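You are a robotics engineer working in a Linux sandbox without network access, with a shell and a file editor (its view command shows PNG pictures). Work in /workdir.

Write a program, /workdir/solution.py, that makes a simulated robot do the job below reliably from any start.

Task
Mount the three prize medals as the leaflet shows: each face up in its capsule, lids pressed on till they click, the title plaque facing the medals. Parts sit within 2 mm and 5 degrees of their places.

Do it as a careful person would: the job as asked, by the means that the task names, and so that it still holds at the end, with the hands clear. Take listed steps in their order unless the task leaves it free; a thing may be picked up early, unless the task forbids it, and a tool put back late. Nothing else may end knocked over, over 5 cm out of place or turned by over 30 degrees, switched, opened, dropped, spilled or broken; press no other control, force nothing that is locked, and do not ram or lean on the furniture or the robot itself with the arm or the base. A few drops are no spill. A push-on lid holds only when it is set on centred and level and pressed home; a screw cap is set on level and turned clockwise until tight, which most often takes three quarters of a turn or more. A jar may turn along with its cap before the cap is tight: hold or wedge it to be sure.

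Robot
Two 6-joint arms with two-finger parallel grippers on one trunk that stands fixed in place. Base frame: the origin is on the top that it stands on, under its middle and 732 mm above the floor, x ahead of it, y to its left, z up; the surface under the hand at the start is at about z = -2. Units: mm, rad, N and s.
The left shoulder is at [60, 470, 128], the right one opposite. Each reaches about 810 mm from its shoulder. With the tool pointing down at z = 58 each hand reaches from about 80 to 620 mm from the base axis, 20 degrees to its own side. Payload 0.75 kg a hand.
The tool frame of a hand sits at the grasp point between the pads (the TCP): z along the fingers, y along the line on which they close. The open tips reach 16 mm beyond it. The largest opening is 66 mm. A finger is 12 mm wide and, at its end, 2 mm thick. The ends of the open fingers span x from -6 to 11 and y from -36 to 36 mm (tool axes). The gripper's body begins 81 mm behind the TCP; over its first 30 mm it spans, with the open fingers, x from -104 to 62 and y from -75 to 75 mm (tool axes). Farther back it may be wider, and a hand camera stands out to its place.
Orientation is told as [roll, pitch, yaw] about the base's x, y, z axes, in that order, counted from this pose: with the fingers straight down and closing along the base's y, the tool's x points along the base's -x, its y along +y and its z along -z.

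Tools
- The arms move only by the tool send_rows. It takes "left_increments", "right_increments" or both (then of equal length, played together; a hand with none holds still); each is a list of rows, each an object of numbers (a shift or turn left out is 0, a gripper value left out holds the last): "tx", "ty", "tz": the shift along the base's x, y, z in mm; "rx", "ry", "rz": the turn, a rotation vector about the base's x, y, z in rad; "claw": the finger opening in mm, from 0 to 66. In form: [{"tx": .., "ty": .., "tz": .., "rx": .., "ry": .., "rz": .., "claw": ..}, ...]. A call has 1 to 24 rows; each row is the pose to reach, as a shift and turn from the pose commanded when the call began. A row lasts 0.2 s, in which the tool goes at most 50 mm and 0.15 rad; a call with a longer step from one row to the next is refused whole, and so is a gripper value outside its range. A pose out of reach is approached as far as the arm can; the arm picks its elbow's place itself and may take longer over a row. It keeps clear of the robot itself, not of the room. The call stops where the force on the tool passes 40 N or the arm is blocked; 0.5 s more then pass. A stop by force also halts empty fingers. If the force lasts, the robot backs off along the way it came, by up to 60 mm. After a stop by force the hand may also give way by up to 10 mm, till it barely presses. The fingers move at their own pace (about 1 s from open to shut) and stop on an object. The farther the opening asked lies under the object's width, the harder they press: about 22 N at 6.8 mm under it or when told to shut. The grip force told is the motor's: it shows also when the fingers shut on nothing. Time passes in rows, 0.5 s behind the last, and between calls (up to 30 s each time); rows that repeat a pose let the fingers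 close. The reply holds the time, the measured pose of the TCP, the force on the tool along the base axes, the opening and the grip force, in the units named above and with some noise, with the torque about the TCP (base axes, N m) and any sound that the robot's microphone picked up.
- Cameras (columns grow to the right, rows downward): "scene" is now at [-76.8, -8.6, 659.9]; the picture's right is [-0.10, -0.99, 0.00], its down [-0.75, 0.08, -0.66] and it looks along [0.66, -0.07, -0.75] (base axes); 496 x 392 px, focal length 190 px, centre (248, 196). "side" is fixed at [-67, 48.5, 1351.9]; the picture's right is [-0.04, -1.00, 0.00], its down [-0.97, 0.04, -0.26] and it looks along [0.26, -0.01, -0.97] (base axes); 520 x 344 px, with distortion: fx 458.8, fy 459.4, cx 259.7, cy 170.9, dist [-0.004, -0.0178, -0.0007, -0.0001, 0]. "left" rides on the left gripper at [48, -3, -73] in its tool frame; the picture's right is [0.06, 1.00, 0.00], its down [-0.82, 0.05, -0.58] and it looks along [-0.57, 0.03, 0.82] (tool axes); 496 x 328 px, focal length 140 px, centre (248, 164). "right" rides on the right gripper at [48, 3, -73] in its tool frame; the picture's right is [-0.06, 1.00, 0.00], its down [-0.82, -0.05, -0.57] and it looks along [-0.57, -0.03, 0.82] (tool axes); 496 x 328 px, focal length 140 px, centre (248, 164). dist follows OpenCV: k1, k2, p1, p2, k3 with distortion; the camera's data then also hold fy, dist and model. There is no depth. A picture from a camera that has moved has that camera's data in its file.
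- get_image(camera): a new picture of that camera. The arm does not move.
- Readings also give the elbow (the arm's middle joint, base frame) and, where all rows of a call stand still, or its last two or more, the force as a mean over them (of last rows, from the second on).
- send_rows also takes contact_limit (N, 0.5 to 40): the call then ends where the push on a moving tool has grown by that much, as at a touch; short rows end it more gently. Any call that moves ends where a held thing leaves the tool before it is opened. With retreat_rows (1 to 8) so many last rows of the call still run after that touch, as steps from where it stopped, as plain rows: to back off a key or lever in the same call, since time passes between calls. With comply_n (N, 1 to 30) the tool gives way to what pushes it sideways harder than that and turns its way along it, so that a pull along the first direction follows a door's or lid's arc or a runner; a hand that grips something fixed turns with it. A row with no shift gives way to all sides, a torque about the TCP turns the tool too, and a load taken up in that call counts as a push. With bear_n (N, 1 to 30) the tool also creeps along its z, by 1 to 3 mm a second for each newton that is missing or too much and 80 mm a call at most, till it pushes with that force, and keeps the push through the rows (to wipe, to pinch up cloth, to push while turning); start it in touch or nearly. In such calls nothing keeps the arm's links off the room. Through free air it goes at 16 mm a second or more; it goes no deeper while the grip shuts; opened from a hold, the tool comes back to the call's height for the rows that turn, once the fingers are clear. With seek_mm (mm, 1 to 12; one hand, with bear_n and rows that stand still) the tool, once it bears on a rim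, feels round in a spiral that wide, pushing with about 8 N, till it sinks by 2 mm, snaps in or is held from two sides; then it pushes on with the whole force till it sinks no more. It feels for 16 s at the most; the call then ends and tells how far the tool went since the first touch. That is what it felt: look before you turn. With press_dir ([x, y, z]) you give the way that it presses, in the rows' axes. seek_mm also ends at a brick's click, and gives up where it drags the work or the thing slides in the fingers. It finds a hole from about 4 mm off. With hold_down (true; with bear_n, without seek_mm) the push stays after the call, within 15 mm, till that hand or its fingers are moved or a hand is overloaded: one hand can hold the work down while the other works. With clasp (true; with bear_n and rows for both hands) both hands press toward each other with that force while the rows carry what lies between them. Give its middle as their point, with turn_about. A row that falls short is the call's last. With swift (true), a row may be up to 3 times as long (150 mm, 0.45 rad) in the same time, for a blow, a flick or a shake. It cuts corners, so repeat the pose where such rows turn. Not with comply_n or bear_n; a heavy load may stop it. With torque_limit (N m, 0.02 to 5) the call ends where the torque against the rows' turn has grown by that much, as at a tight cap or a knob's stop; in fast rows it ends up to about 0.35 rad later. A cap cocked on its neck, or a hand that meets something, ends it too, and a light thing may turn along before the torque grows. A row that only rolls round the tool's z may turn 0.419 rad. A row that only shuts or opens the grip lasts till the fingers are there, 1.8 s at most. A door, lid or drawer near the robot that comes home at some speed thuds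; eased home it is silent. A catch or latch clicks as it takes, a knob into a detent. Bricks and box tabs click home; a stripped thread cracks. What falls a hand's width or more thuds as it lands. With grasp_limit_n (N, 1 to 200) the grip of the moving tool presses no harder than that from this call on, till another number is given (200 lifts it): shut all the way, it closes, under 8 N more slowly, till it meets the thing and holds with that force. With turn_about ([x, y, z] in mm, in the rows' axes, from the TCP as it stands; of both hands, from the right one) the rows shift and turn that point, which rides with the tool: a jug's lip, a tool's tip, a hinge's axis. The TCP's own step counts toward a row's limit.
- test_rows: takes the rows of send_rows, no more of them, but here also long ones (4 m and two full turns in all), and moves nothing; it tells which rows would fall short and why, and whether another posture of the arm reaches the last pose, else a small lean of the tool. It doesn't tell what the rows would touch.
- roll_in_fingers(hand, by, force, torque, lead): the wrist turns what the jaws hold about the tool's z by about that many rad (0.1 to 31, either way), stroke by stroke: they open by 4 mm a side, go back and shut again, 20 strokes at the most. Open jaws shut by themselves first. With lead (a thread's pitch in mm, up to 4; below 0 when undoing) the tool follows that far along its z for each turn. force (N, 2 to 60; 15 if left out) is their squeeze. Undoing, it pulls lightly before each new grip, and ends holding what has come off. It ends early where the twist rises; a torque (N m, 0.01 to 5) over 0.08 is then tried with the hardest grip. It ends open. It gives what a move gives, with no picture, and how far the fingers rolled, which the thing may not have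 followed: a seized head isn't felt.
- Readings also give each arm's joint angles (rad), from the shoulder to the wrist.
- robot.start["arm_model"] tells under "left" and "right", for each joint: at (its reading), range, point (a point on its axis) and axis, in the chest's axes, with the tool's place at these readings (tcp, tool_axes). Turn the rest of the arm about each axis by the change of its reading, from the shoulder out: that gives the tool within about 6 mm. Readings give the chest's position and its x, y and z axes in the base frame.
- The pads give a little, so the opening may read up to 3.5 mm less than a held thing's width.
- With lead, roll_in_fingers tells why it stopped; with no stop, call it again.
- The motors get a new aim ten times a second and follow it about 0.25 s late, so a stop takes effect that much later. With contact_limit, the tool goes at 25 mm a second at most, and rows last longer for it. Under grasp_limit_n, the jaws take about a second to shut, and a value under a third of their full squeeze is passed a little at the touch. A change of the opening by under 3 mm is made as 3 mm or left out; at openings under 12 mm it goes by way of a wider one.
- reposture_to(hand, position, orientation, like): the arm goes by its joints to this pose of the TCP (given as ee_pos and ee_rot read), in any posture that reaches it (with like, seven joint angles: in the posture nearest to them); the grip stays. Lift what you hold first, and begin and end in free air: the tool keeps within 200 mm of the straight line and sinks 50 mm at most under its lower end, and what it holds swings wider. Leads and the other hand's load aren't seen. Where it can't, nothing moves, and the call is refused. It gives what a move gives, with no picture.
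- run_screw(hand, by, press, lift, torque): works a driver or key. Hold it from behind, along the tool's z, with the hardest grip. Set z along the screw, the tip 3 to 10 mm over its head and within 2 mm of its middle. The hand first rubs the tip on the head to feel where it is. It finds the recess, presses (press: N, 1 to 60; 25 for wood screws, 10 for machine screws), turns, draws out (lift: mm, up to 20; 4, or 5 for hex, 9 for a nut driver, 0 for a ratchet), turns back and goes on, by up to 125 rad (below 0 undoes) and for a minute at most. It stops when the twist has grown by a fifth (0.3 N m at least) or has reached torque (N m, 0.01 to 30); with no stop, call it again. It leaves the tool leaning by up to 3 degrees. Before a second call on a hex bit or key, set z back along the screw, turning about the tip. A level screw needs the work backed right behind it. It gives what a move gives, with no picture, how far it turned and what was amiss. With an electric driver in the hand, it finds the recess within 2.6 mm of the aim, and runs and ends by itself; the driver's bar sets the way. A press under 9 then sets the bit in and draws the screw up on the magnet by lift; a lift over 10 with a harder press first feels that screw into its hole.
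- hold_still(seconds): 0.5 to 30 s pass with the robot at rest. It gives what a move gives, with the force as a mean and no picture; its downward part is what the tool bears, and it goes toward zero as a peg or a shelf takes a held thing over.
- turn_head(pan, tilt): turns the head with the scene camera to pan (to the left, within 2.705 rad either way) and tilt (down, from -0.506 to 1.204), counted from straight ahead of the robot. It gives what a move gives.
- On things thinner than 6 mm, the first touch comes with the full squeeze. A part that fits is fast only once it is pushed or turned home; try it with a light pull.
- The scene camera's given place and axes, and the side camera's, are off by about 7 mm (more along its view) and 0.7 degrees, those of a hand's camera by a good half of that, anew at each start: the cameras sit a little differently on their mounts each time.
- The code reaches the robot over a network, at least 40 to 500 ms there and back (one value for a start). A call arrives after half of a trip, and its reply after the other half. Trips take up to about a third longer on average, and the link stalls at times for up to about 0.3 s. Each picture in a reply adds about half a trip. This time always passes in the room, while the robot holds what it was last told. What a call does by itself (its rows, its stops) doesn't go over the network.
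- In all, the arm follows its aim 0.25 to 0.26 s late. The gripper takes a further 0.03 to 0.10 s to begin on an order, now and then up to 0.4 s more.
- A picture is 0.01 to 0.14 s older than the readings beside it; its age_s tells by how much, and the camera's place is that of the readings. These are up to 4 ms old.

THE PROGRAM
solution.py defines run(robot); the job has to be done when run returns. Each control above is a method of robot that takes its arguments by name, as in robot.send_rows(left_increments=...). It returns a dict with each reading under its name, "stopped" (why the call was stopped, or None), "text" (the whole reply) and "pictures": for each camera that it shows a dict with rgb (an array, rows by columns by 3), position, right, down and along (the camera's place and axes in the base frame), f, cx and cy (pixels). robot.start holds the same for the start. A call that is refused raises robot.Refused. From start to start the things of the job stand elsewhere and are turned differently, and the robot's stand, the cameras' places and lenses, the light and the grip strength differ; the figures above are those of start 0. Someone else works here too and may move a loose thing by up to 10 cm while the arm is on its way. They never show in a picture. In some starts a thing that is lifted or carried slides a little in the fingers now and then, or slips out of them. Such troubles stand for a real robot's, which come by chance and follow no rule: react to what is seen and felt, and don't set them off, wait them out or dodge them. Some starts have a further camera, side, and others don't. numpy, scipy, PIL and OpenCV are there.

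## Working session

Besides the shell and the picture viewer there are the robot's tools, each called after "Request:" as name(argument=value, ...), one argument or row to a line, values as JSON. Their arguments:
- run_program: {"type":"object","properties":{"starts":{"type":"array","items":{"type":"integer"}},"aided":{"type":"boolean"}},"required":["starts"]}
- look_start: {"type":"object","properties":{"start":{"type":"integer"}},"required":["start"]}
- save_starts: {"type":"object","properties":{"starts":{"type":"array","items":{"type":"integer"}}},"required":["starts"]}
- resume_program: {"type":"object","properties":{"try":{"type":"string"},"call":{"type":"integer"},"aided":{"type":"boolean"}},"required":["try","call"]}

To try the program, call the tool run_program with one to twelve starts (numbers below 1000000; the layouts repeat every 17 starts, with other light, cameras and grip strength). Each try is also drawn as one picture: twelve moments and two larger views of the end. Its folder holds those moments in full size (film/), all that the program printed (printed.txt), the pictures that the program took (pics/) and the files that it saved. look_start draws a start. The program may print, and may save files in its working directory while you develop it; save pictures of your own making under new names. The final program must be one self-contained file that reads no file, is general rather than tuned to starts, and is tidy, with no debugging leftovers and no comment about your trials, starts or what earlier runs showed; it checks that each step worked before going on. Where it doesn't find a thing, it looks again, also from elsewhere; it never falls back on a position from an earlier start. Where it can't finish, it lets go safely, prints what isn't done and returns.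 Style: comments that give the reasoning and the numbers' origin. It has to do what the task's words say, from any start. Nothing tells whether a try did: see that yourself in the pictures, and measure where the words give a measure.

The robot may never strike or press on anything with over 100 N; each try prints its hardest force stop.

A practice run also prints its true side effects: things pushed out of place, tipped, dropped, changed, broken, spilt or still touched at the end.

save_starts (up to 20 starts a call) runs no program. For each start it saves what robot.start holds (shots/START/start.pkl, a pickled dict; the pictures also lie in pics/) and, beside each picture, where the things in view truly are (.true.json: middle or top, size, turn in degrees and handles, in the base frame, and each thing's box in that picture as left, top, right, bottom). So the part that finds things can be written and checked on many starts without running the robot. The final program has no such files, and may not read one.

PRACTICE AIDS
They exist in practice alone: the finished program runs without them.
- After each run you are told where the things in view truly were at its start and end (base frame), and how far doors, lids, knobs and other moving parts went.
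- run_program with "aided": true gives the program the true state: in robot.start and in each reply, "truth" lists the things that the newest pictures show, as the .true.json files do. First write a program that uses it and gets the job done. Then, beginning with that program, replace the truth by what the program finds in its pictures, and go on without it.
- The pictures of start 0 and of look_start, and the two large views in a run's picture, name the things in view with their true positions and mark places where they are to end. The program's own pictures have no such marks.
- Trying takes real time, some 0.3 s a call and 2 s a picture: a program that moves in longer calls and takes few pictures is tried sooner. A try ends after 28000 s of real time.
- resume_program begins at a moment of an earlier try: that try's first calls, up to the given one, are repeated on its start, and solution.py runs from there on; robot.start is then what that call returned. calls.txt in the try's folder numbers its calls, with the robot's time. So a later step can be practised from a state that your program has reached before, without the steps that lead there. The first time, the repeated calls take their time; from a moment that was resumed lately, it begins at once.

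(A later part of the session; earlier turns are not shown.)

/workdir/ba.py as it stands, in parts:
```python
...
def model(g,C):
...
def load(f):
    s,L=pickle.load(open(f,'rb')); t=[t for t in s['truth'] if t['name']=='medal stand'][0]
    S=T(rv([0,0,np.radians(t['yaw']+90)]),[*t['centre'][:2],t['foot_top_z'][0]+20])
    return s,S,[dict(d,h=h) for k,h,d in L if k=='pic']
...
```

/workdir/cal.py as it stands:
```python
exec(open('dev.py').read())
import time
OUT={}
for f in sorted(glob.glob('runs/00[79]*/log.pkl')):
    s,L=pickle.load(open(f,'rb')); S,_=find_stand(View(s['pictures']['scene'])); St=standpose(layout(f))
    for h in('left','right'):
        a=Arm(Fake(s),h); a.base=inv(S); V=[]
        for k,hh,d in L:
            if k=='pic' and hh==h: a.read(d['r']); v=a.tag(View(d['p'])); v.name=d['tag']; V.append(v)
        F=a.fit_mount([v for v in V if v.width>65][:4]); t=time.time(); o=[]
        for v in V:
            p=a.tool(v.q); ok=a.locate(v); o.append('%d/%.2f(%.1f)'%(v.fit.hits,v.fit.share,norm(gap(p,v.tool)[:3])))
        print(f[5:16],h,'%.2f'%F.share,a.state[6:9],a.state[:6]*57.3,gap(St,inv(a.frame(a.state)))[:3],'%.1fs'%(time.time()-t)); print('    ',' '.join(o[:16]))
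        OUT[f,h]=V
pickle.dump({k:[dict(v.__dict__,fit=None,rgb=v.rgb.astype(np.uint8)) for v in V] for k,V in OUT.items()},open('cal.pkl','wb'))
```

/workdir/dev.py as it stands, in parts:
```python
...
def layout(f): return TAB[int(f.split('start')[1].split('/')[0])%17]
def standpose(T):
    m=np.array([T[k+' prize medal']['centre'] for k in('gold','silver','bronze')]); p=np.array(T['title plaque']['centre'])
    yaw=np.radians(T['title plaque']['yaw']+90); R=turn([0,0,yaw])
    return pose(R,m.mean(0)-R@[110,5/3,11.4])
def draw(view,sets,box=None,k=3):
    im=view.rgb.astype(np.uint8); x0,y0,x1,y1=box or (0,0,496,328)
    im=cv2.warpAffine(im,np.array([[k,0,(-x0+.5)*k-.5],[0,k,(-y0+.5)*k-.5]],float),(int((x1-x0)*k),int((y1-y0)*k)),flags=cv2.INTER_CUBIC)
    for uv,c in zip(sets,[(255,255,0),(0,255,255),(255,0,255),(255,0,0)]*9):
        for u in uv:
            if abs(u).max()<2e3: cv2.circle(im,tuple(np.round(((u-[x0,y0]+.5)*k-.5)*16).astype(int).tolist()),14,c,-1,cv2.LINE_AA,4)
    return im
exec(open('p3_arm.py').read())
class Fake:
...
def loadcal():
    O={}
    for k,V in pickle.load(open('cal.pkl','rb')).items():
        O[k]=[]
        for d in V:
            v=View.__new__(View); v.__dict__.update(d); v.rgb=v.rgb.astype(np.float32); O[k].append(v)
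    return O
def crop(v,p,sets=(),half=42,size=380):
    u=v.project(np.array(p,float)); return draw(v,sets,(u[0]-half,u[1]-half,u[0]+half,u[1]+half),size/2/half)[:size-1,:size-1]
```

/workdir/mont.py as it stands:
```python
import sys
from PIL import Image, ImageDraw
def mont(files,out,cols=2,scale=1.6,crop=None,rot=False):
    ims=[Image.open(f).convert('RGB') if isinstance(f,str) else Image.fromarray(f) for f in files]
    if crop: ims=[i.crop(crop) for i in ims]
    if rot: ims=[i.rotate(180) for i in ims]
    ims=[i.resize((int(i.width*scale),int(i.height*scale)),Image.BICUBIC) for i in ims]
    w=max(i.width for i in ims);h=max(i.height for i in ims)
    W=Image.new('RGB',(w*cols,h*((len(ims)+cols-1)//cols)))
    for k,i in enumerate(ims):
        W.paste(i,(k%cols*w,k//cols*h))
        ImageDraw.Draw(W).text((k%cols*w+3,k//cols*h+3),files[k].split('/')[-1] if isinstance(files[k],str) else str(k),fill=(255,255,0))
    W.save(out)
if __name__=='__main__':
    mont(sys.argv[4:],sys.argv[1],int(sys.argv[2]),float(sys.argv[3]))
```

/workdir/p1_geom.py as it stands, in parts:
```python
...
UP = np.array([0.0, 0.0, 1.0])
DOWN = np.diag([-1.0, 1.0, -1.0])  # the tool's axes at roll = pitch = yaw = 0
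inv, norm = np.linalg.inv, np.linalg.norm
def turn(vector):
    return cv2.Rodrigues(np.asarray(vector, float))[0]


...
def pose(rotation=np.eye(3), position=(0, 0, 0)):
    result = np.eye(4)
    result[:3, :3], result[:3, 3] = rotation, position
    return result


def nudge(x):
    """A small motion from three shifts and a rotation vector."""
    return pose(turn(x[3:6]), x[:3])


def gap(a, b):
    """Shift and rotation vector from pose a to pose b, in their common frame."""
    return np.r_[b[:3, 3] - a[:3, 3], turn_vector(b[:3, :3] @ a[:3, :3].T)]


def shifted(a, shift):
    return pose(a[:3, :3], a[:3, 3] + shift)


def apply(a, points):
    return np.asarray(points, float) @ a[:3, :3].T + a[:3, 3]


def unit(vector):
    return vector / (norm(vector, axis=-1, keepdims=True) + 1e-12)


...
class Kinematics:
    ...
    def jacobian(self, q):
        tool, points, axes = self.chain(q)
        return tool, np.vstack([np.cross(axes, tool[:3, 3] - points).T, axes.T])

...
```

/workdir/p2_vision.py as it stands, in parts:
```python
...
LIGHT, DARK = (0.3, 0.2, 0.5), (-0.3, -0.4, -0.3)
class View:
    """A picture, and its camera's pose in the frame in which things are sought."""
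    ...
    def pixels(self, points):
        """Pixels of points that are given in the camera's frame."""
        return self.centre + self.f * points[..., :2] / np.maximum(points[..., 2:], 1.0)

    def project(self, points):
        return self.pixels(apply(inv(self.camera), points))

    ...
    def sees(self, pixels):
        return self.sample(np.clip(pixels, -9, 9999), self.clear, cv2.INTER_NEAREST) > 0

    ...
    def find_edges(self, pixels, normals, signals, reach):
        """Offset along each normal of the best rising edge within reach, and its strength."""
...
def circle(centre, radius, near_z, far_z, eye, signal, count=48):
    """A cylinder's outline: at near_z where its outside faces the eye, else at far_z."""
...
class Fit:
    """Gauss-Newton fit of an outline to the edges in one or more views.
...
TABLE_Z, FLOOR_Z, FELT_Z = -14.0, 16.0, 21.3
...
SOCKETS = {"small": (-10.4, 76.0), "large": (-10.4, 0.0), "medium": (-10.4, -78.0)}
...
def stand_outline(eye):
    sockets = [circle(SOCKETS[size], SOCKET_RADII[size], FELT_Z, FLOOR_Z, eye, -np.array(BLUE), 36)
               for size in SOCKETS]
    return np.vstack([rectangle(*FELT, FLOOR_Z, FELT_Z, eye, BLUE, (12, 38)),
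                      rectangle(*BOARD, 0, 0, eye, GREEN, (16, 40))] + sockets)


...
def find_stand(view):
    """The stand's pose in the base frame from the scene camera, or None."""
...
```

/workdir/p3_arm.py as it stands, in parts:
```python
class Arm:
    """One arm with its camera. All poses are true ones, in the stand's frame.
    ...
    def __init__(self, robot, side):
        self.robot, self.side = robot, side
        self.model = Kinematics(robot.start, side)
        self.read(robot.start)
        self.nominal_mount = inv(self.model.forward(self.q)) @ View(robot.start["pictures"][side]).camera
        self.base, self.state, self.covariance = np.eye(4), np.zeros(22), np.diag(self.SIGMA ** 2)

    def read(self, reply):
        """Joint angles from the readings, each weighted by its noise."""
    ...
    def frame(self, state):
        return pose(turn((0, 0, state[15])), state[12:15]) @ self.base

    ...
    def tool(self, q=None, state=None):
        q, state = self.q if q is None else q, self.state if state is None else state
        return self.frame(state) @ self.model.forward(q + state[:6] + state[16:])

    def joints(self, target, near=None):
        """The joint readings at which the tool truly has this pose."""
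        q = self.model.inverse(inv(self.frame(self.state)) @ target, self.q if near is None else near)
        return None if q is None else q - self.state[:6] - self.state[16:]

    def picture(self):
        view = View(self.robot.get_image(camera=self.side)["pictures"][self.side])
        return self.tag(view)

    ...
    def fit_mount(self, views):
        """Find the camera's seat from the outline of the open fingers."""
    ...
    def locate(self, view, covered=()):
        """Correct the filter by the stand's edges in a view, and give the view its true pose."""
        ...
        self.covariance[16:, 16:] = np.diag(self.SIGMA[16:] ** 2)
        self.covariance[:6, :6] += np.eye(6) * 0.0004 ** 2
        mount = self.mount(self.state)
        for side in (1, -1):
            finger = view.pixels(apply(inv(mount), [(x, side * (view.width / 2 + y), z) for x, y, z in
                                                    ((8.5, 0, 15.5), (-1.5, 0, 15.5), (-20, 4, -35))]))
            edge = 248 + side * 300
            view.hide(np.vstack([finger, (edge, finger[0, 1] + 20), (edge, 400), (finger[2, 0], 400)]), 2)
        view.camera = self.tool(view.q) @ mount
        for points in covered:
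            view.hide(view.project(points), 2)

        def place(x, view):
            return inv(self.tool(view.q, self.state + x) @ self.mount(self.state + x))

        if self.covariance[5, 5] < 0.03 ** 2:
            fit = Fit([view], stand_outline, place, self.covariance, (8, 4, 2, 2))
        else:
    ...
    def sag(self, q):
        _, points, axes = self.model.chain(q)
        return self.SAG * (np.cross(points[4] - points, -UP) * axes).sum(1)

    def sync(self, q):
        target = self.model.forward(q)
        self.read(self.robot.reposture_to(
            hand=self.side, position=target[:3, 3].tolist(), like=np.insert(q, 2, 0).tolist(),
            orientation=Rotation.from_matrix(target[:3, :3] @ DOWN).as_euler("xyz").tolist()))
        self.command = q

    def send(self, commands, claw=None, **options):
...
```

View /workdir/v/a.png

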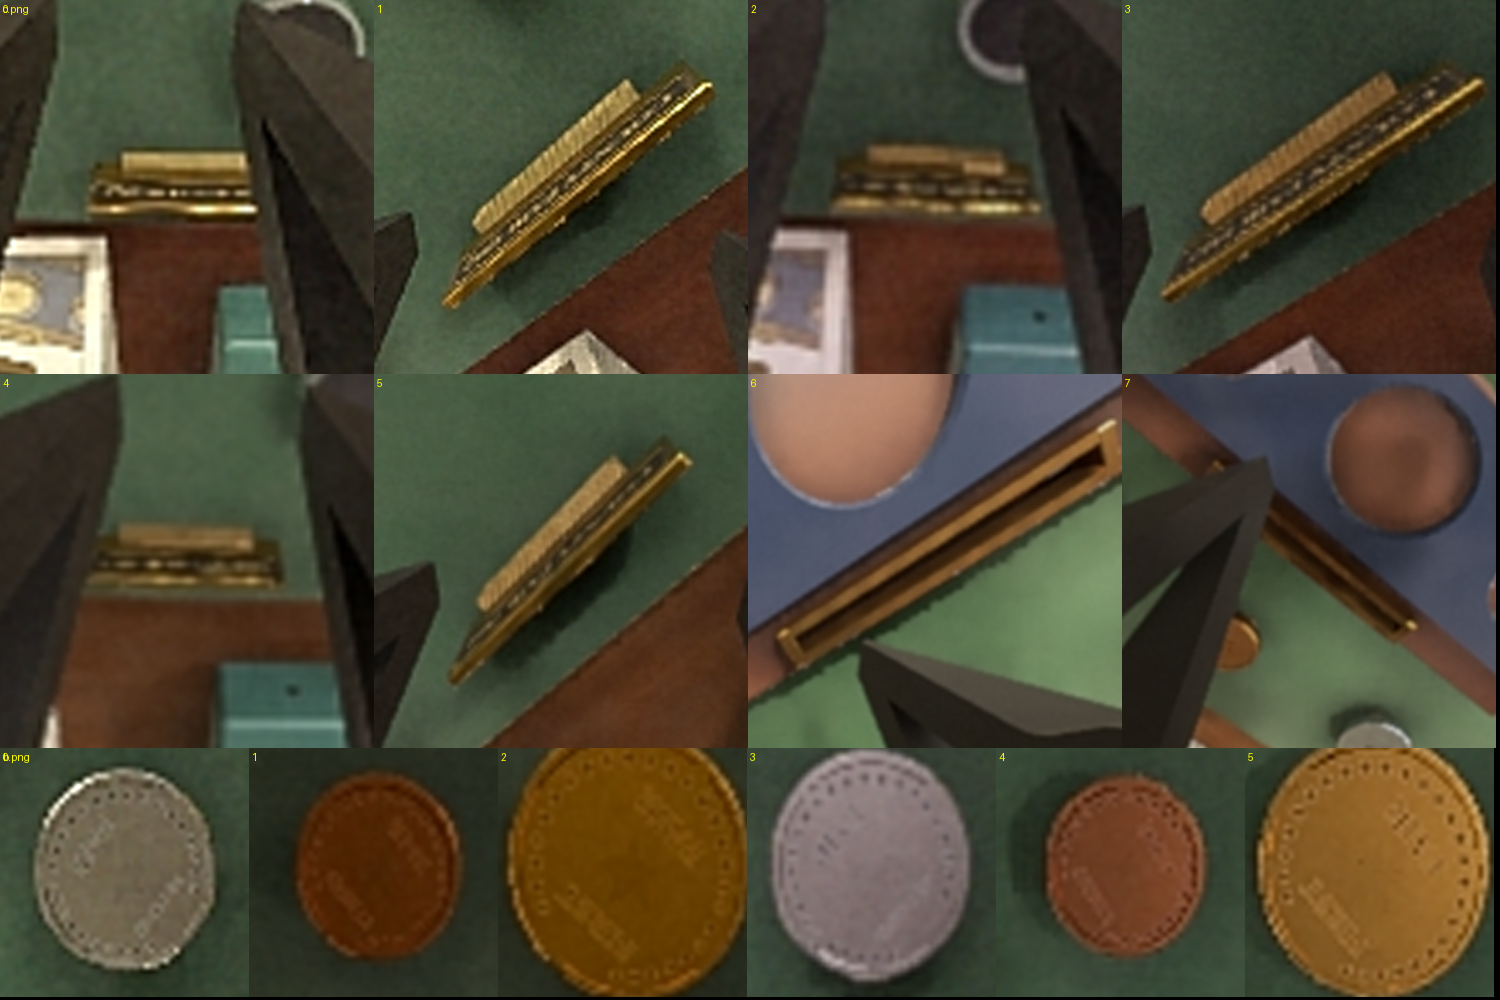

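```bash
cd /workdir && cat > ba3.py <<'E'
exec(open('dev.py').read())
O=loadcal()
RED=(0.9,-0.6,0)
def outl(kind,R,g,eye):
    if kind=='cup': return np.vstack([circle((0,0),R-g[0],g[1],g[2],eye,-np.array(LIGHT)),circle((0,0),R-g[3],g[4],g[5],eye,LIGHT)])
    if kind=='lid': return np.vstack([circle((0,0),R-g[0],g[1],g[2],eye,-np.array(LIGHT)),circle((0,0),R-g[3],g[4],g[5],eye,LIGHT)])
    return circle((0,0),R-g[3],g[4],g[5],eye,RED)
G={'cup':np.array([2.2,17,11.5,0,11,17]),'lid':np.array([2.5,8,0,0,0,9.]),'medal':np.array([0,0,0,0,2,5.])}
ims=[]
for kind,g in G.items():
    I=[]
    for (f,h),V in O.items():
        T=layout(f); S=standpose(T)
        for n,t in T.items():
            if not(n.endswith(kind) and t['tilt']==0): continue
            p=apply(inv(S),t['centre']); p[2]=9 if kind=='medal' else (0 if p[2]>0 else -14); R=t['size'][0]/2
            for v in V:
                c=apply(inv(v.camera),p); u=v.project(p+np.array([[R,0,0],[-R,0,0],[0,R,0],[0,-R,0]]))
                if norm(c)<190 and v.sees(u).all() and np.hypot(*(p-v.camera[:3,3])[:2])<(v.camera[2,3]-p[2])*.9: I.append([v,pose(np.eye(3),p),R])
    for it in range(5):
        A=[];b=[];n=0
        for e in I:
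            v,P,R=e; pr=np.array([3,3,.7,.01,.01,.001])
            F=Fit([v],lambda eye:outl(kind,R,g,eye),lambda x,v:inv(v.camera)@P@nudge(x),np.diag(pr**2),(5,3,2,1.5))
            if F.share<.6: continue
            n+=1; Q=inv(v.camera)@P@nudge(F.x); eye=inv(Q)[:3,3]; rows=outl(kind,R,g,eye); px=v.pixels(apply(Q,rows[:,:3]))
            t=unit(v.pixels(apply(Q,rows[:,:3]+.1*rows[:,3:6]))-px); nn=np.c_[t[:,1],-t[:,0]]; off,st=v.find_edges(px,nn,rows[:,6:],1.5)
            D=lambda gg,QQ:((v.pixels(apply(QQ,outl(kind,R,gg,eye)[:,:3]))-px)*nn).sum(1)*1e4
            w=(st>.03)*v.sees(px)/(1+(off/.6)**2)/.5
            Jc=np.vstack([np.array([D(g,Q@nudge(d*1e-4)) for d in np.eye(6)]).T*w[:,None],np.diag(1/pr)]); Jg=np.vstack([np.array([D(g+d*1e-4,Q) for d in np.eye(6)]).T*w[:,None],np.zeros((6,6))])
            N=np.eye(len(Jc))-Jc@np.linalg.pinv(Jc); A.append(N@Jg); b.append(N@np.r_[off*w,-F.x/pr]); v.sh=F.share
            if it==4 and n%max(len(I)//5,1)==1 and len(ims)<5*(1+list(G).index(kind)): ims.append(crop(v,P[:3,3]+[0,0,6],[px],half=R*140/norm(eye)*1.5,size=300))
        pin=np.diag([.01,.01,.01,.01,.01,1e3]); g+=np.linalg.lstsq(np.vstack(A+[pin]),np.concatenate(b+[np.zeros(6)]),rcond=None)[0]
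    print(kind,len(I),n,g,np.median(abs(np.concatenate(b)))*.5,np.median([e[0].sh for e in I if hasattr(e[0],'sh')]))
mont(ims,'v/a.png',5,1)
E
python3 ba3.py
```

```text
cup 20 20 [ 2.63 16.13 11.47  0.32 11.31 17.  ] 0.12216069748077574 0.9947916666666667
lid 12 12 [3.49 9.07 6.23 0.52 5.   9.  ] 0.13978512173270552 0.9375
medal 17 17 [0.   0.   0.   0.24 3.88 5.  ] 0.13546858593932198 1.0
```

View /workdir/v/a.png

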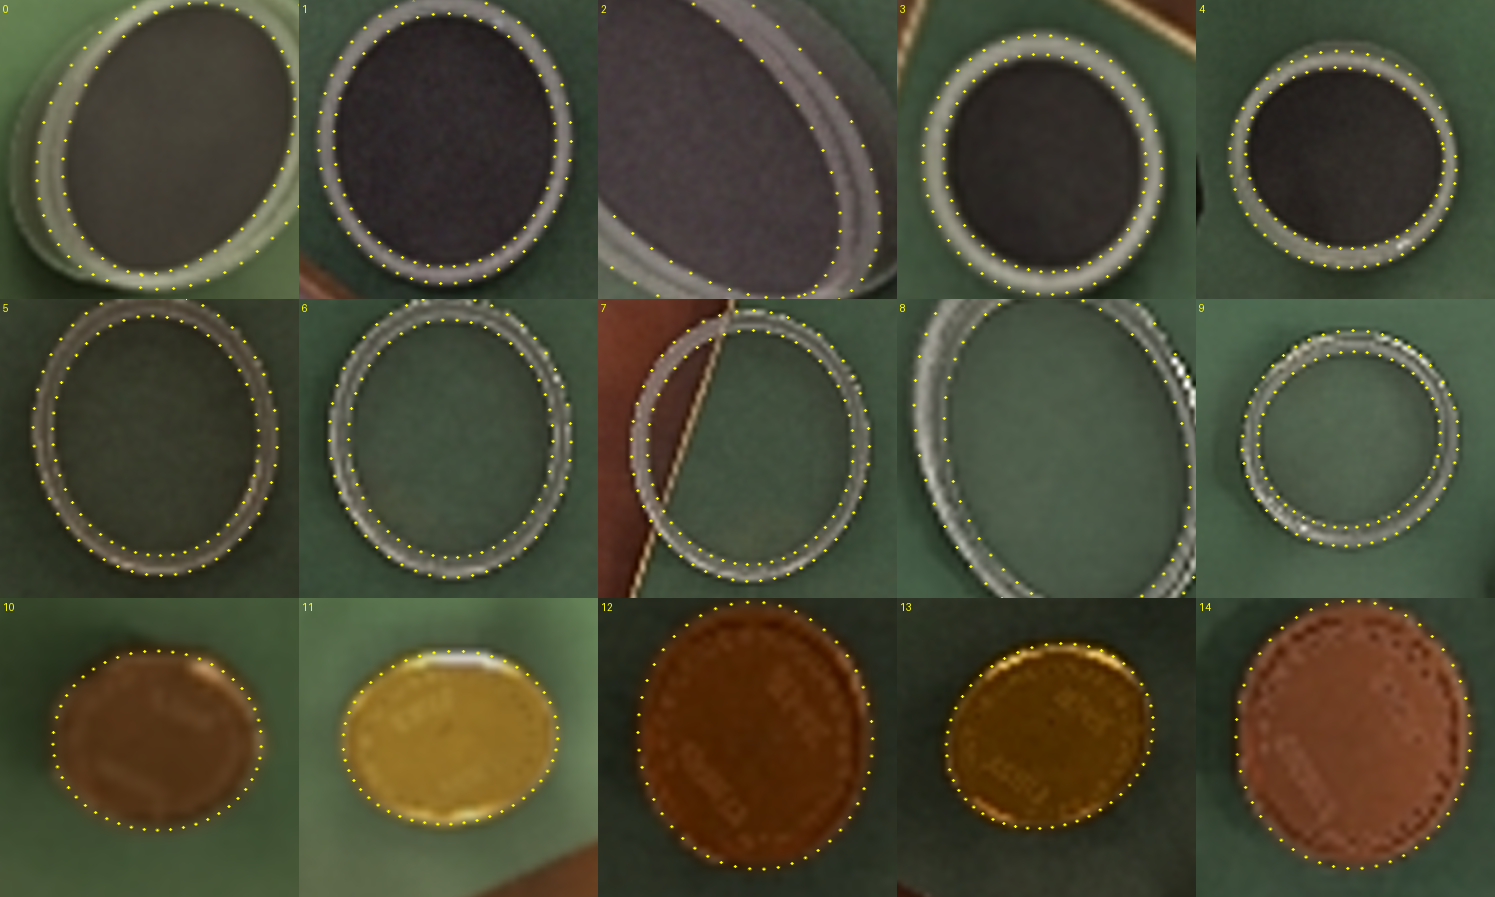

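```bash
cd /workdir
cat >> p2_vision.py <<'E'


class Part:
    """A cup, lid or medal. Its pose is that of the middle of its underside."""

    RADII = {"small": 19.0, "medium": 22.5, "large": 26.0}
    SHAPES = {"cup": (0.0, 17.0), "lid": (3.0, 9.0), "medal": (-3.0, 5.0)}  # added radius, height
    # The edges that show: distance inside the radius, height on the near and on the
    # far side, and what lies inside. Cups and lids are clear but for a light band.
    EDGES = {"cup": [(2.6, 16.1, 11.5, DIM), (0.3, 11.3, 17.0, LIGHT)],
             "lid": [(3.5, 9.0, 6.2, DIM), (0.5, 5.0, 9.0, LIGHT)],
             "medal": [(0.25, 3.9, 5.0, RED)]}

    def __init__(self, kind, size):
        self.kind, self.size, self.name = kind, size, f"{size} {kind}"
        self.radius, self.height = self.RADII[size] + self.SHAPES[kind][0], self.SHAPES[kind][1]
        self.pose = None

    def outline(self, eye):
        return np.vstack([circle((0, 0), self.radius - inset, near, far, eye, signal)
                          for inset, near, far, signal in self.EDGES[self.kind]])

    def hull(self, placed):
        angles = np.arange(16) * np.pi / 8
        return apply(placed, [(self.radius * np.cos(a), self.radius * np.sin(a), z)
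                              for a in angles for z in (0, self.height)])

    def fit(self, views, guess, sigma, reaches):
        """Fit the outline near a guessed pose; sigma is in the part's own axes."""
        fit = Fit(views, self.outline, lambda x, view: inv(view.camera) @ guess @ nudge(x),
                  np.diag(sigma) ** 2, reaches)
        fit.pose = guess @ nudge(fit.x)
        return fit
E
sed -i 's/^LIGHT, DARK = .*/LIGHT, DIM, DARK, RED = (0.3, 0.2, 0.5), (-0.3, -0.2, -0.5), (-0.3, -0.4, -0.3), (0.9, -0.6, 0.0)/' p2_vision.py
cat >> p3_arm.py <<'E'

    def look(self, covered=()):
        view = self.picture()
        self.locate(view, covered)
        return view

    def move(self, *targets, claw=None, speed=32.0):
        """Go through the poses on straight lines, easing in and out, with sag and friction offset."""
        commands, q, start = [], self.q, self.tool()
        for target in targets:
            way = gap(start, target)
            count = int(1.3 * max(norm(way[:3]), 290 * norm(way[3:])) / speed) + 2
            for s in np.arange(1, count + 1) / count:
                s -= 0.3 * np.sin(2 * np.pi * s) / (2 * np.pi)
                before, q = q, self.joints(pose(turn(way[3:] * s) @ start[:3, :3], start[:3, 3] + way[:3] * s), q)
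                commands.append(q - self.sag(q) + np.clip((q - before) / 1e-3, -1, 1) * self.BAND)
            start = target
        commands.append(commands[-1])
        for first in range(0, len(commands), 24):
            self.send(commands[first:first + 24], claw)

    def settle(self, target, rise=8.0, gain=0.7):
        """Come down on a pose the same way each time, so that friction repeats and can be trimmed."""
        q = self.joints(target)
        up = self.joints(shifted(target, rise * UP), q) - q
        aside = np.array([0.006, 0, 0, 0.008, 0, 0.012])
        band, end = np.where(aside > 0, 1, -np.sign(up)) * self.BAND, q - self.sag(q) + self.trim
        top = [end + up - band, end + up - band - aside, end + up - band - aside, end + up - band * np.where(aside > 0, -1, 1)]
        self.send(top + [end + up * f + band for f in (0.75, 0.5, 0.25, 0, 0, 0)])
        self.trim = self.trim + gain * (q - self.q)

    def sink(self, depth, **options):
        """Lower the tool by the shoulder alone, so that the other joints stay where they stuck."""
        step = np.eye(6)[1] * depth / -self.model.jacobian(self.q)[1][2, 1]
        count = int(abs(depth) / 2.5) + 1
        self.send([self.command + step * min(k / count, 1) for k in range(1, count + 2)], **options)

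    def grip(self, claw, force=200):
        self.send([self.command], claw, grasp_limit_n=force)
E
sed -i 's/        self.base, self.state, self.covariance = np.eye(4), np.zeros(22), np.diag(self.SIGMA \*\* 2)/&\n        self.trim = np.zeros(6)/' p3_arm.py
cat > rec.py <<'E'


import pickle, traceback
NOTES = []
class Rec:
    def __init__(s, robot):
        s._r = robot; s.start = robot.start; s.Refused = robot.Refused; s.calls = []; s.truth = {}
        s._t(robot.start)
    def _t(s, r):
        for t in r.get('truth') or []: s.truth[t['name']] = t
    def __getattr__(s, n):
        def f(**k):
            r = getattr(s._r, n)(**k); s.calls.append((n, k, r)); s._t(r); return r
        return f
REC = [None]
def note(*a):
    np.set_printoptions(precision=2, suppress=True, linewidth=200)
    with open('notes.txt', 'a') as f: print(len(REC[0].calls), *['%.2f' % x if isinstance(x, float) else x for x in a], file=f)
def keep(tag, view, *sets, **k):
    NOTES.append(dict(tag=tag, n=len(REC[0].calls), view=dict(view.__dict__, fit=None, rgb=view.rgb.astype(np.uint8)), sets=[view.project(s) for s in sets], **k))
def rim(part, placed, view):
    return apply(placed, part.outline(apply(inv(placed), view.camera[:3, 3]))[:, :3])
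_run = run
def run(robot):
    REC[0] = R = Rec(robot)
    try: _run(R)
    except Exception: note(traceback.format_exc()); print(traceback.format_exc()[-600:])
    pickle.dump(dict(start=robot.start, calls=[(n, k, {a: b for a, b in r.items() if a != 'pictures'}) for n, k, r in R.calls], notes=NOTES), open('log.pkl', 'wb'))
E
cat > mk.sh <<'E'
cat p1_geom.py p2_vision.py p3_arm.py "$@" rec.py > solution.py
E
chmod +x mk.sh
cat > x1.py <<'E'


def toolpose(arm, point, yaw=None):
    sh = apply(arm.frame(arm.state), arm.model.points[0])
    if yaw is None: yaw = np.arctan2(point[1] - sh[1], point[0] - sh[0])
    return pose(turn((0, 0, yaw)) @ DOWN, point) @ pose(position=(-3.3, 0, -15.5))

def setup(robot):
    S, _ = find_stand(View(robot.start['pictures']['scene']))
    A = {}
    for side, sg in (('right', -1), ('left', 1)):
        a = A[side] = Arm(robot, side); a.base = inv(S); a.park = inv(S) @ pose(DOWN, [290, sg * 430, 240])
        q = a.joints(a.park); a.sync(q - a.sag(q))
    for side, sg in (('right', -1), ('left', 1)):
        a = A[side]; V = []
        for p, y in (((-20, 150, 170), 0), ((30, 110, 90), -.8), ((40, 100, 80), .4), ((60, 230, 170), 0)):
            a.move(toolpose(a, np.array(p) * (1, sg, 1), y * sg), claw=66); V.append(a.picture())
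        F = a.fit_mount(V)
        for v in V: a.locate(v)
        note(side, F.share, a.state[6:9], a.state[:6] * 57.3, [(v.fit.hits, round(v.fit.share, 2)) for v in V])
        a.move(a.park)
    T = robot.truth; m = np.array([T[k + ' prize medal']['centre'] for k in ('gold', 'silver', 'bronze')])
    R = turn([0, 0, np.radians(T['title plaque']['yaw'] + 90)]); robot.S = pose(R, m.mean(0) - R @ [110, 5 / 3, 11.4])
    return A

def tname(part):
    return dict(small='bronze', medium='silver', large='gold')[part.size] + ' prize medal' if part.kind == 'medal' else f'{part.size} capsule {part.kind}'
def true(robot, part):
    t = robot.truth[tname(part)]; return apply(inv(robot.S), t['centre']) - UP * part.height / 2, t['tilt'], t['yaw']

def pick(robot, a, part, overlap, yaw=None):
    part.pose = pose(position=true(robot, part)[0])
    a.move(toolpose(a, part.pose[:3, 3] * (1, 1, 0) + 70 * UP, yaw), claw=66)
    v = a.look(); F = part.fit([v], part.pose, (4, 4, 1, .01, .01, .001), (8, 4, 2, 2)); note(part.name, 'look', F.x[:3], F.share); part.pose = F.pose
    a.trim[:] = 0
    g = lambda h: toolpose(a, part.pose[:3, 3] + (part.height + h) * UP, yaw)
    a.move(g(12), claw=min(66, 2 * part.radius + 14))
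    for it in range(5):
        a.settle(g(4 if it == 0 else -overlap), rise=8 + (it > 0) * overlap, gain=1 if it == 0 else .6)
        v = a.look([part.hull(part.pose)]); F = part.fit([v], part.pose, (2, 2, 1, .01, .01, .001), (3, 2, 2)); part.pose = F.pose
        e = gap(g(-overlap), v.tool); note(' pre', F.x[:3], F.share, v.fit.hits, 'err', e[:3]); keep('pre', v, rim(part, part.pose, v))
        if it and abs(e[2]) < .6 and norm(e[:2]) < 1.5: break
    a.grip(0, 12); note(' grip', a.width, a.reply[a.side + '_finger_force'])
    a.held = inv(v.tool) @ part.pose; a.held[1, 3] = 0
    a.move(shifted(a.tool(), 45 * UP), speed=15)
    return inhand(a, part, 'lifted')

def inhand(a, part, tag, cover=()):
    v = a.look([part.hull(a.tool() @ a.held), *cover]); c = v.clear.copy(); v.clear = v.free
    F = part.fit([v], v.tool @ a.held, (1.5, 1, 1, .06, .06, .001), (3, 2, 2)); a.held = inv(v.tool) @ F.pose
    note(' ', tag, 'held', a.held[:3, 3], a.held[:2, 2] * 57.3, F.share, 'stand', v.fit.hits, v.fit.share, 'at', F.pose[:3, 3], 'w', a.width, 'F', np.array(a.reply[a.side + '_force']))
    keep(tag, v, rim(part, F.pose, v), stand_outline(v.camera[:3, 3])[:, :3]); return F.pose

def hover(robot, a, part, goal, yaw, tries=5):
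    def tgt():
        R = toolpose(a, goal, yaw)[:3, :3]; z = R @ a.held[:3, 2]; R = turn(np.cross(z, UP)) @ R
        return pose(R, goal - R @ a.held[:3, 3])
    if norm(gap(a.tool(), tgt())[:3]) > 25:
        a.move(shifted(tgt(), 30 * UP), shifted(tgt(), 8 * UP), speed=22); a.trim[:] = 0; inhand(a, part, 'above')
    for it in range(tries):
        a.settle(tgt(), gain=.8 if it == 0 else .5); P = inhand(a, part, 'hover'); e = P[:3, 3] - goal
        if norm(e[:2]) < .45 and abs(e[2]) < 1.3: break
    return P

def run(robot):
    A = setup(robot); a = A['left']
    cup = Part('cup', 'large'); pick(robot, a, cup, 7)
    s = np.array(SOCKETS['large'])
    for off in ((0, 0), (1.5, 0), (0, 1.5), (-2.5, 0), (0, 0)):
        note('OFFSET', off); P = hover(robot, a, cup, np.r_[s + off, FELT_Z + 2], None, 4)
        a.sink(P[2, 3] - FLOOR_Z + 3); inhand(a, cup, 'sunk'); note('   true', *true(robot, cup))
    a.grip(60); a.move(shifted(a.tool(), 40 * UP), speed=12); v = a.look([cup.hull(pose(position=(*s, FLOOR_Z)))]); v.clear = v.free
    F = cup.fit([v], pose(position=(*s, FLOOR_Z)), (1.5, 1.5, 2, .05, .05, .001), (3, 2, 2)); note('cup in', F.x, F.share, 'true', *true(robot, cup)); keep('cup', v, rim(cup, F.pose, v))
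    cup.pose = F.pose; a.move(shifted(a.tool(), 50 * UP), a.park)
    a = A['right']; m = Part('medal', 'large'); pick(robot, a, m, 2.8, .8); s = cup.pose[:2, 3]
    for off in ((0, 0), (1.5, 0), (0, 0)):
        note('OFFSET', off); P = hover(robot, a, m, np.r_[s + off, FLOOR_Z + 19], .8, 4)
        a.sink(P[2, 3] - FLOOR_Z - 17 + 4); inhand(a, m, 'sunk'); note('   true', *true(robot, m))
    a.grip(56); a.move(shifted(a.tool(), 40 * UP), speed=12); v = a.look(); note('medal true', *true(robot, m)); keep('medal', v)
    a.move(shifted(a.tool(), 30 * UP), a.park)
E
python3 - <<'E'
s=open('p3_arm.py').read()
s=s.replace("        view.camera = self.tool(view.q) @ mount\n","        view.camera, view.free = self.tool(view.q) @ mount, view.clear.copy()\n")
open('p3_arm.py','w').write(s)
E
./mk.sh x1.py
```

```text
(no output)
```

Request:
run_program(
  starts=[0],
  aided=true,
)

```text
start 0: the program ran to its end; ended at 108 s after 67 calls; force stops 0; side effects: medals large cup is still touched; picture: runs/011_start0/film.png
truly, at the start (base frame, mm): small capsule cup middle [248.0, 296.0, 20.0], turned -15.0 degrees; bronze prize medal middle [383.0, 2.0, 23.0], turned -96.0 degrees; large capsule cup middle [267.0, 190.0, 20.0], turned -96.0 degrees; gold prize medal middle [374.0, -87.0, 23.0], turned -96.0 degrees; medium capsule cup middle [316.0, 295.0, 20.0], turned -161.0 degrees; silver prize medal middle [393.0, 97.0, 23.0], turned -96.0 degrees; title plaque middle [428.0, 214.0, 28.0], turned -96.0 degrees; large capsule lid middle [161.0, -301.0, 10.0], turned -45.0 degrees; medium capsule lid middle [169.0, -154.0, 13.0], turned -169.0 degrees; medal stand middle [274.0, 13.0, 25.0], turned -96.0 degrees; medal board middle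 [319.0, 9.0, 10.0], turned -96.0 degrees; library seal press lever middle [342.0, 585.0, 130.0], turned to -0.0 degrees (shut 0.0, open 26.0); library seal press seal die middle [369.0, 582.0, 56.0], slid to -0.0 (shut 0.0, open 16.0); sleeve heat sealer bar middle [627.0, 324.0, 94.0], turned to -0.0 degrees (shut 0.0, open 24.0); medal leaflet middle [584.0, -15.0, 130.0], turned -100.0 degrees; library seal press middle [369.0, 582.0, 48.0], turned -96.0 degrees
truly, at the end (base frame, mm): small capsule cup middle [248.0, 296.0, 20.0], turned -15.0 degrees; bronze prize medal middle [383.0, 2.0, 23.0], turned -96.0 degrees; large capsule cup middle [262.0, 17.0, 39.0], turned -108.0 degrees; gold prize medal middle [374.0, -87.0, 23.0], turned -96.0 degrees; medium capsule cup middle [316.0, 295.0, 20.0], turned -161.0 degrees; silver prize medal middle [393.0, 97.0, 23.0], turned -96.0 degrees; title plaque middle [428.0, 214.0, 28.0], turned -96.0 degrees; small capsule lid middle [381.0, -193.0, 16.0], turned 84.0 degrees; large capsule lid middle [161.0, -301.0, 10.0], turned -45.0 degrees; medium capsule lid middle [169.0, -154.0, 13.0], turned -169.0 degrees; medal stand middle [274.0, 14.0, 25.0], turned -96.0 degrees; medal board middle [319.0, 9.0, 10.0], turned -96.0 degrees; numbering press knob middle [244.0, -562.0, 73.0], turned to -0.0 degrees (shut 0.0, open 18.0); numbering press middle [248.0, -562.0, 41.0], turned -96.0 degrees; postage printer print key middle [531.0, -380.0, 128.0], slid to -0.0 (shut 0.0, open 3.0); medal leaflet middle [584.0, -15.0, 130.0], turned -100.0 degrees
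truly, parts that move: library seal press lever turns from 0 (shut) to 26 (open) degrees: -0 at the start, -0 to -0 on the way, -0 at the end; library seal press seal die slides from 0 (shut) to 16 (open) mm: -0 at the start, -0 to -0 on the way, -0 at the end; sleeve heat sealer bar turns from 0 (shut) to 24 (open) degrees: -0 at the start, -0 to -0 on the way, -0 at the end; numbering press knob turns from 0 (shut) to 18 (open) degrees: -0 at the start, -0 to -0 on the way, -0 at the end; postage printer print key slides from 0 (shut) to 3 (open) mm: -0 at the start, -0 to -0 on the way, -0 at the end
^^^^^^^^^^^^^^^^^^^^^^^^^^^
  File "solution.py", line 422, in send
    self.read(self.robot.send_rows(**{self.side + "_increments": rows}, **options))
              ~~~~~~~~~~~~~~~~~~~~^^^^^^^^^^^^^^^^^^^^^^^^^^^^^^^^^^^^^^^^^^^^^^^^
  File "solution.py", line 555, in f
    r = getattr(s._r, n)(**k); s.calls.append((n, k, r)); s._t(r); return r
           ~~~~~~~~~~~~^^
Refused: row 1 steps farther than a row can; nothing moved
```

```bash
cd /workdir && cat > sh.py <<'E'
# python3 sh.py RUN tagfilter [i0 i1] : montage of kept views
exec(open('dev.py').read())
d=pickle.load(open(glob.glob('runs/%s/log.pkl'%sys.argv[1])[0],'rb')); ims=[]
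N=[n for n in d['notes'] if sys.argv[2]=='.' or any(t in n['tag'] for t in sys.argv[2].split(','))]
if len(sys.argv)>3: N=[n for n in N if int(sys.argv[3])<=n['n']<=int(sys.argv[4])]
box=eval(sys.argv[5]) if len(sys.argv)>5 else (168,80,328,200); k=400/(box[2]-box[0])*(float(sys.argv[6]) if len(sys.argv)>6 else 1)
for n in N[:16]:
    v=View.__new__(View); v.__dict__.update(n['view']); im=draw(v,n['sets'],box,k); cv2.putText(im,'%d %s'%(n['n'],n['tag']),(20,12),0,.4,(255,255,255)); ims.append(im)
mont(ims,'v/a.png',max(1,int(1610/ims[0].shape[1])),1)
E
grep -v '^  File\|^    ' runs/011_start0/notes.txt | head -70; python3 sh.py 011_start0 .
```

```text
10 right 0.93 [-0.97  0.61 -4.01] [ 0.23 -0.02  0.09 -0.34  1.98  4.  ] [(241, 0.92), (129, 0.93), (127, 0.93), (108, 0.68)]
19 left 0.90 [-1.36 -1.2   5.04] [-0.19  0.25  1.21 -0.81  0.42  2.81] [(249, 0.95), (108, 0.93), (107, 0.9), (117, 0.91)]
22 large cup look [ 0.59  0.79 -0.33] 1.00
25  pre [0. 0. 0.] 0.00 70 err [ 2.1  -2.04 11.4 ]
27  pre [0. 0. 0.] 0.00 59 err [-0.02  0.5  -0.4 ]
28  grip 51.40 10.60
30   lifted held [ 1.86 -0.13 24.74] [0.88 0.44] 0.90 stand 60 0.94 at [-25.4  175.72  43.62] w 51.40 F [ 1.1 -0.9 -4.4]
30 OFFSET (0, 0)
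32   above held [ 1.91 -0.06 24.59] [ 0.8  -0.01] 0.89 stand 111 0.92 at [-11.86  -0.56  32.12] w 51.40 F [ 0.4 -0.7  3.1]
34   hover held [ 1.96 -0.06 24.54] [0.64 0.13] 0.88 stand 103 0.90 at [-9.15 -1.89 23.91] w 51.40 F [1.  0.6 2.1]
36   hover held [ 1.96 -0.08 24.55] [0.62 0.06] 0.89 stand 104 0.98 at [-11.32  -0.48  24.  ] w 51.40 F [ 0.6 -0.7  2.6]
38   hover held [ 1.94 -0.07 24.55] [0.68 0.11] 0.88 stand 101 0.95 at [-9.36  0.58 24.09] w 51.40 F [0.2 0.9 2.5]
40   hover held [ 1.94 -0.07 24.57] [0.62 0.11] 0.88 stand 104 0.97 at [-9.89 -0.29 22.71] w 51.40 F [ 0.3 -1.   1.8]
42   sunk held [ 1.74 -0.08 24.49] [1.6  0.08] 0.94 stand 103 0.97 at [-10.88   0.39  16.01] w 51.40 F [-0.4  4.3  4.8]
42    true [-10.82   0.03  15.9 ] 0 -109.00
42 OFFSET (1.5, 0)
44   hover held [ 0.47  0.08 24.01] [ 7.   -0.83] 0.94 stand 101 0.90 at [-7.73 -0.38 23.34] w 51.40 F [-0.3 -0.7  2. ]
46   hover held [ 0.27  0.07 24.23] [ 7.46 -0.74] 0.90 stand 108 0.92 at [-9.06 -0.3  23.59] w 51.40 F [ 0.9 -0.7  2.4]
48   sunk held [ 0.2   0.16 24.08] [ 7.53 -0.97] 0.99 stand 99 0.93 at [-10.56   0.78  16.15] w 51.40 F [-0.9  3.7  5.3]
48    true [-9.83  0.13 15.9 ] 0 -108.00
48 OFFSET (0, 1.5)
50   hover held [-2.58  0.36 23.22] [17.4  -1.92] 1.00 stand 107 0.93 at [-10.29  -1.11  23.48] w 51.40 F [0.4 0.2 1.8]
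52   hover held [-3.    0.32 23.4 ] [19.59 -1.65] 1.00 stand 111 0.96 at [-10.29   0.01  23.67] w 51.40 F [ 0.6 -0.8  2.3]
54   hover held [-3.12  0.28 23.44] [20.19 -1.4 ] 1.00 stand 109 0.94 at [-10.41   1.48  24.15] w 51.40 F [ 0.  -0.6  2.3]
56   sunk held [-2.3   0.29 23.89] [15.57 -1.5 ] 1.00 stand 109 0.98 at [-11.45   1.69  18.59] w 51.40 F [-2.2  3.9  5.8]
56    true [-10.93   1.02  18.9 ] 7 -109.00
56 OFFSET (-2.5, 0)
58   hover held [-2.06  0.26 23.5 ] [14.63 -1.39] 1.00 stand 105 0.94 at [-12.73   1.62  20.83] w 51.40 F [ 2.2 -3.5  1.4]
60   hover held [-2.01  0.27 23.49] [14.2  -1.32] 1.00 stand 111 0.94 at [-11.55  -0.73  26.25] w 51.40 F [ 0.5 -0.3  2.2]
62   hover held [-1.8   0.26 23.37] [13.3 -1.3] 1.00 stand 112 0.97 at [-12.17   0.04  23.62] w 51.40 F [ 0.9 -1.6  2.2]
64   hover held [-1.79  0.26 23.35] [13.31 -1.42] 1.00 stand 116 0.97 at [-12.83  -0.1   24.28] w 51.40 F [0.5 1.3 1.4]
66   sunk held [-0.6  -0.11 22.84] [7.19 0.1 ] 0.97 stand 105 0.98 at [-12.68   2.7   19.2 ] w 51.40 F [ 1.7 -0.7  7.1]
66    true [-12.03   1.91  18.9 ] 8 -108.00
66 OFFSET (0, 0)
66 Traceback (most recent call last):
Refused: row 1 steps farther than a row can; nothing moved
```

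View /workdir/v/a.png

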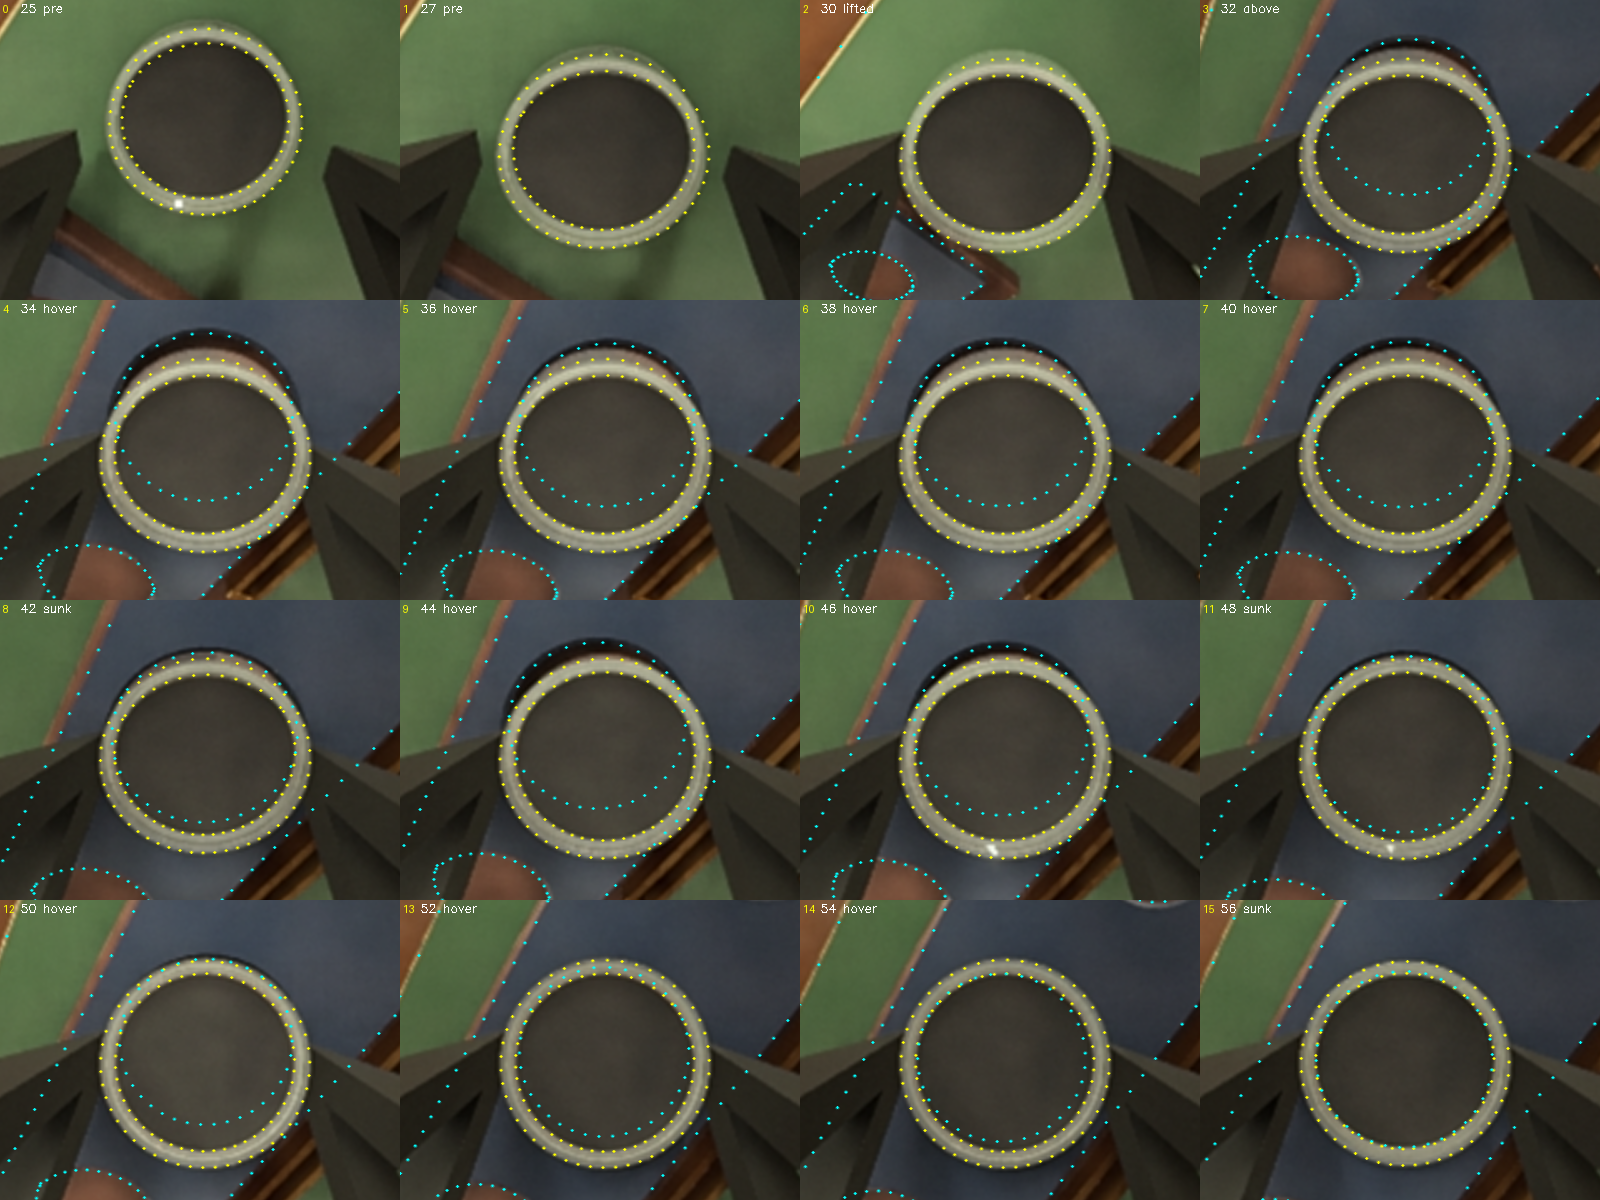

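```bash
cd /workdir
python3 - <<'E'
s=open('x1.py').read()
s=s.replace("v = a.look([part.hull(part.pose)]); F =","v = a.look([part.hull(part.pose)]); v.clear = v.free; F =")
s=s.replace("((0, 0), (1.5, 0), (0, 1.5), (-2.5, 0), (0, 0))","((0, 0),)").replace("((0, 0), (1.5, 0), (0, 0))","((0, 0),)")
s+='''    lid = Part('lid', 'large'); lid2 = Part('lid', 'small')
    a = A['left']; cup = Part('cup', 'small'); pick(robot, a, cup, 7); s = np.array(SOCKETS['small'])
    P = hover(robot, a, cup, np.r_[s, FELT_Z + 2], None, 4); a.sink(P[2, 3] - FLOOR_Z + 3); inhand(a, cup, 'sunk')
    a.grip(48); a.move(shifted(a.tool(), 40 * UP), speed=12); v = a.look([cup.hull(pose(position=(*s, FLOOR_Z)))]); v.clear = v.free
    F = cup.fit([v], pose(position=(*s, FLOOR_Z)), (1.5, 1.5, 2, .05, .05, .001), (3, 2, 2)); note('cup in', F.x, F.share, 'true', *true(robot, cup)); keep('cup', v, rim(cup, F.pose, v))
    cup.pose = F.pose; s = cup.pose[:2, 3]
    m = Part('medal', 'small'); pick(robot, a, m, 2.8, -.8)
    P = hover(robot, a, m, np.r_[s, FLOOR_Z + 19], -.8, 4); a.sink(P[2, 3] - FLOOR_Z - 17 + 4); inhand(a, m, 'sunk'); note('   true', *true(robot, m))
    a.grip(42); a.move(shifted(a.tool(), 40 * UP), speed=12); v = a.look(); note('medal true', *true(robot, m)); keep('medal', v)
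    a.move(shifted(a.tool(), 30 * UP), a.park)
    a = A['right']; pick(robot, a, lid2, 5)
    a.move(toolpose(a, np.array([-125, 0, 60])), speed=22); a.move(toolpose(a, np.array([-125, 0, -14 + 4 - 2])), speed=12); inhand(a, lid2, 'down')
    a.grip(60); a.move(shifted(a.tool(), 70 * UP), speed=12); v = a.look(); note('lid true', *true(robot, lid2)); a.move(a.park)
    a = A['left']; pick(robot, a, lid2, 5)
    P = hover(robot, a, lid2, np.r_[s, FLOOR_Z + 19], None, 5); a.sink(P[2, 3] - FLOOR_Z - 17 + 8); inhand(a, lid2, 'sunk'); note('   true', *true(robot, lid2), a.reply['text'][-200:])
    a.grip(54); a.move(shifted(a.tool(), 30 * UP), speed=12); v = a.look(); note('lid true', *true(robot, lid2)); keep('lid', v)
    a.move(toolpose(a, np.r_[s, 55]), claw=20); a.settle(toolpose(a, np.r_[s, 44])); a.settle(toolpose(a, np.r_[s, 44]))
    for k in range(9):
        a.sink(4); v = a.look([cup.hull(cup.pose)]); note('press', apply(v.tool, (3.3, 0, 15.5)), np.array(a.reply['left_force']), a.reply['stopped'], a.reply.get('sound'), *true(robot, lid2), [l for l in a.reply['text'].split('\\n') if 'click' in l])
    a.move(shifted(a.tool(), 30 * UP), speed=12); v = a.look(); note('lid true', *true(robot, lid2)); keep('lid', v)
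'''
open('x1.py','w').write(s)
E
./mk.sh x1.py
```

```text
(no output)
```

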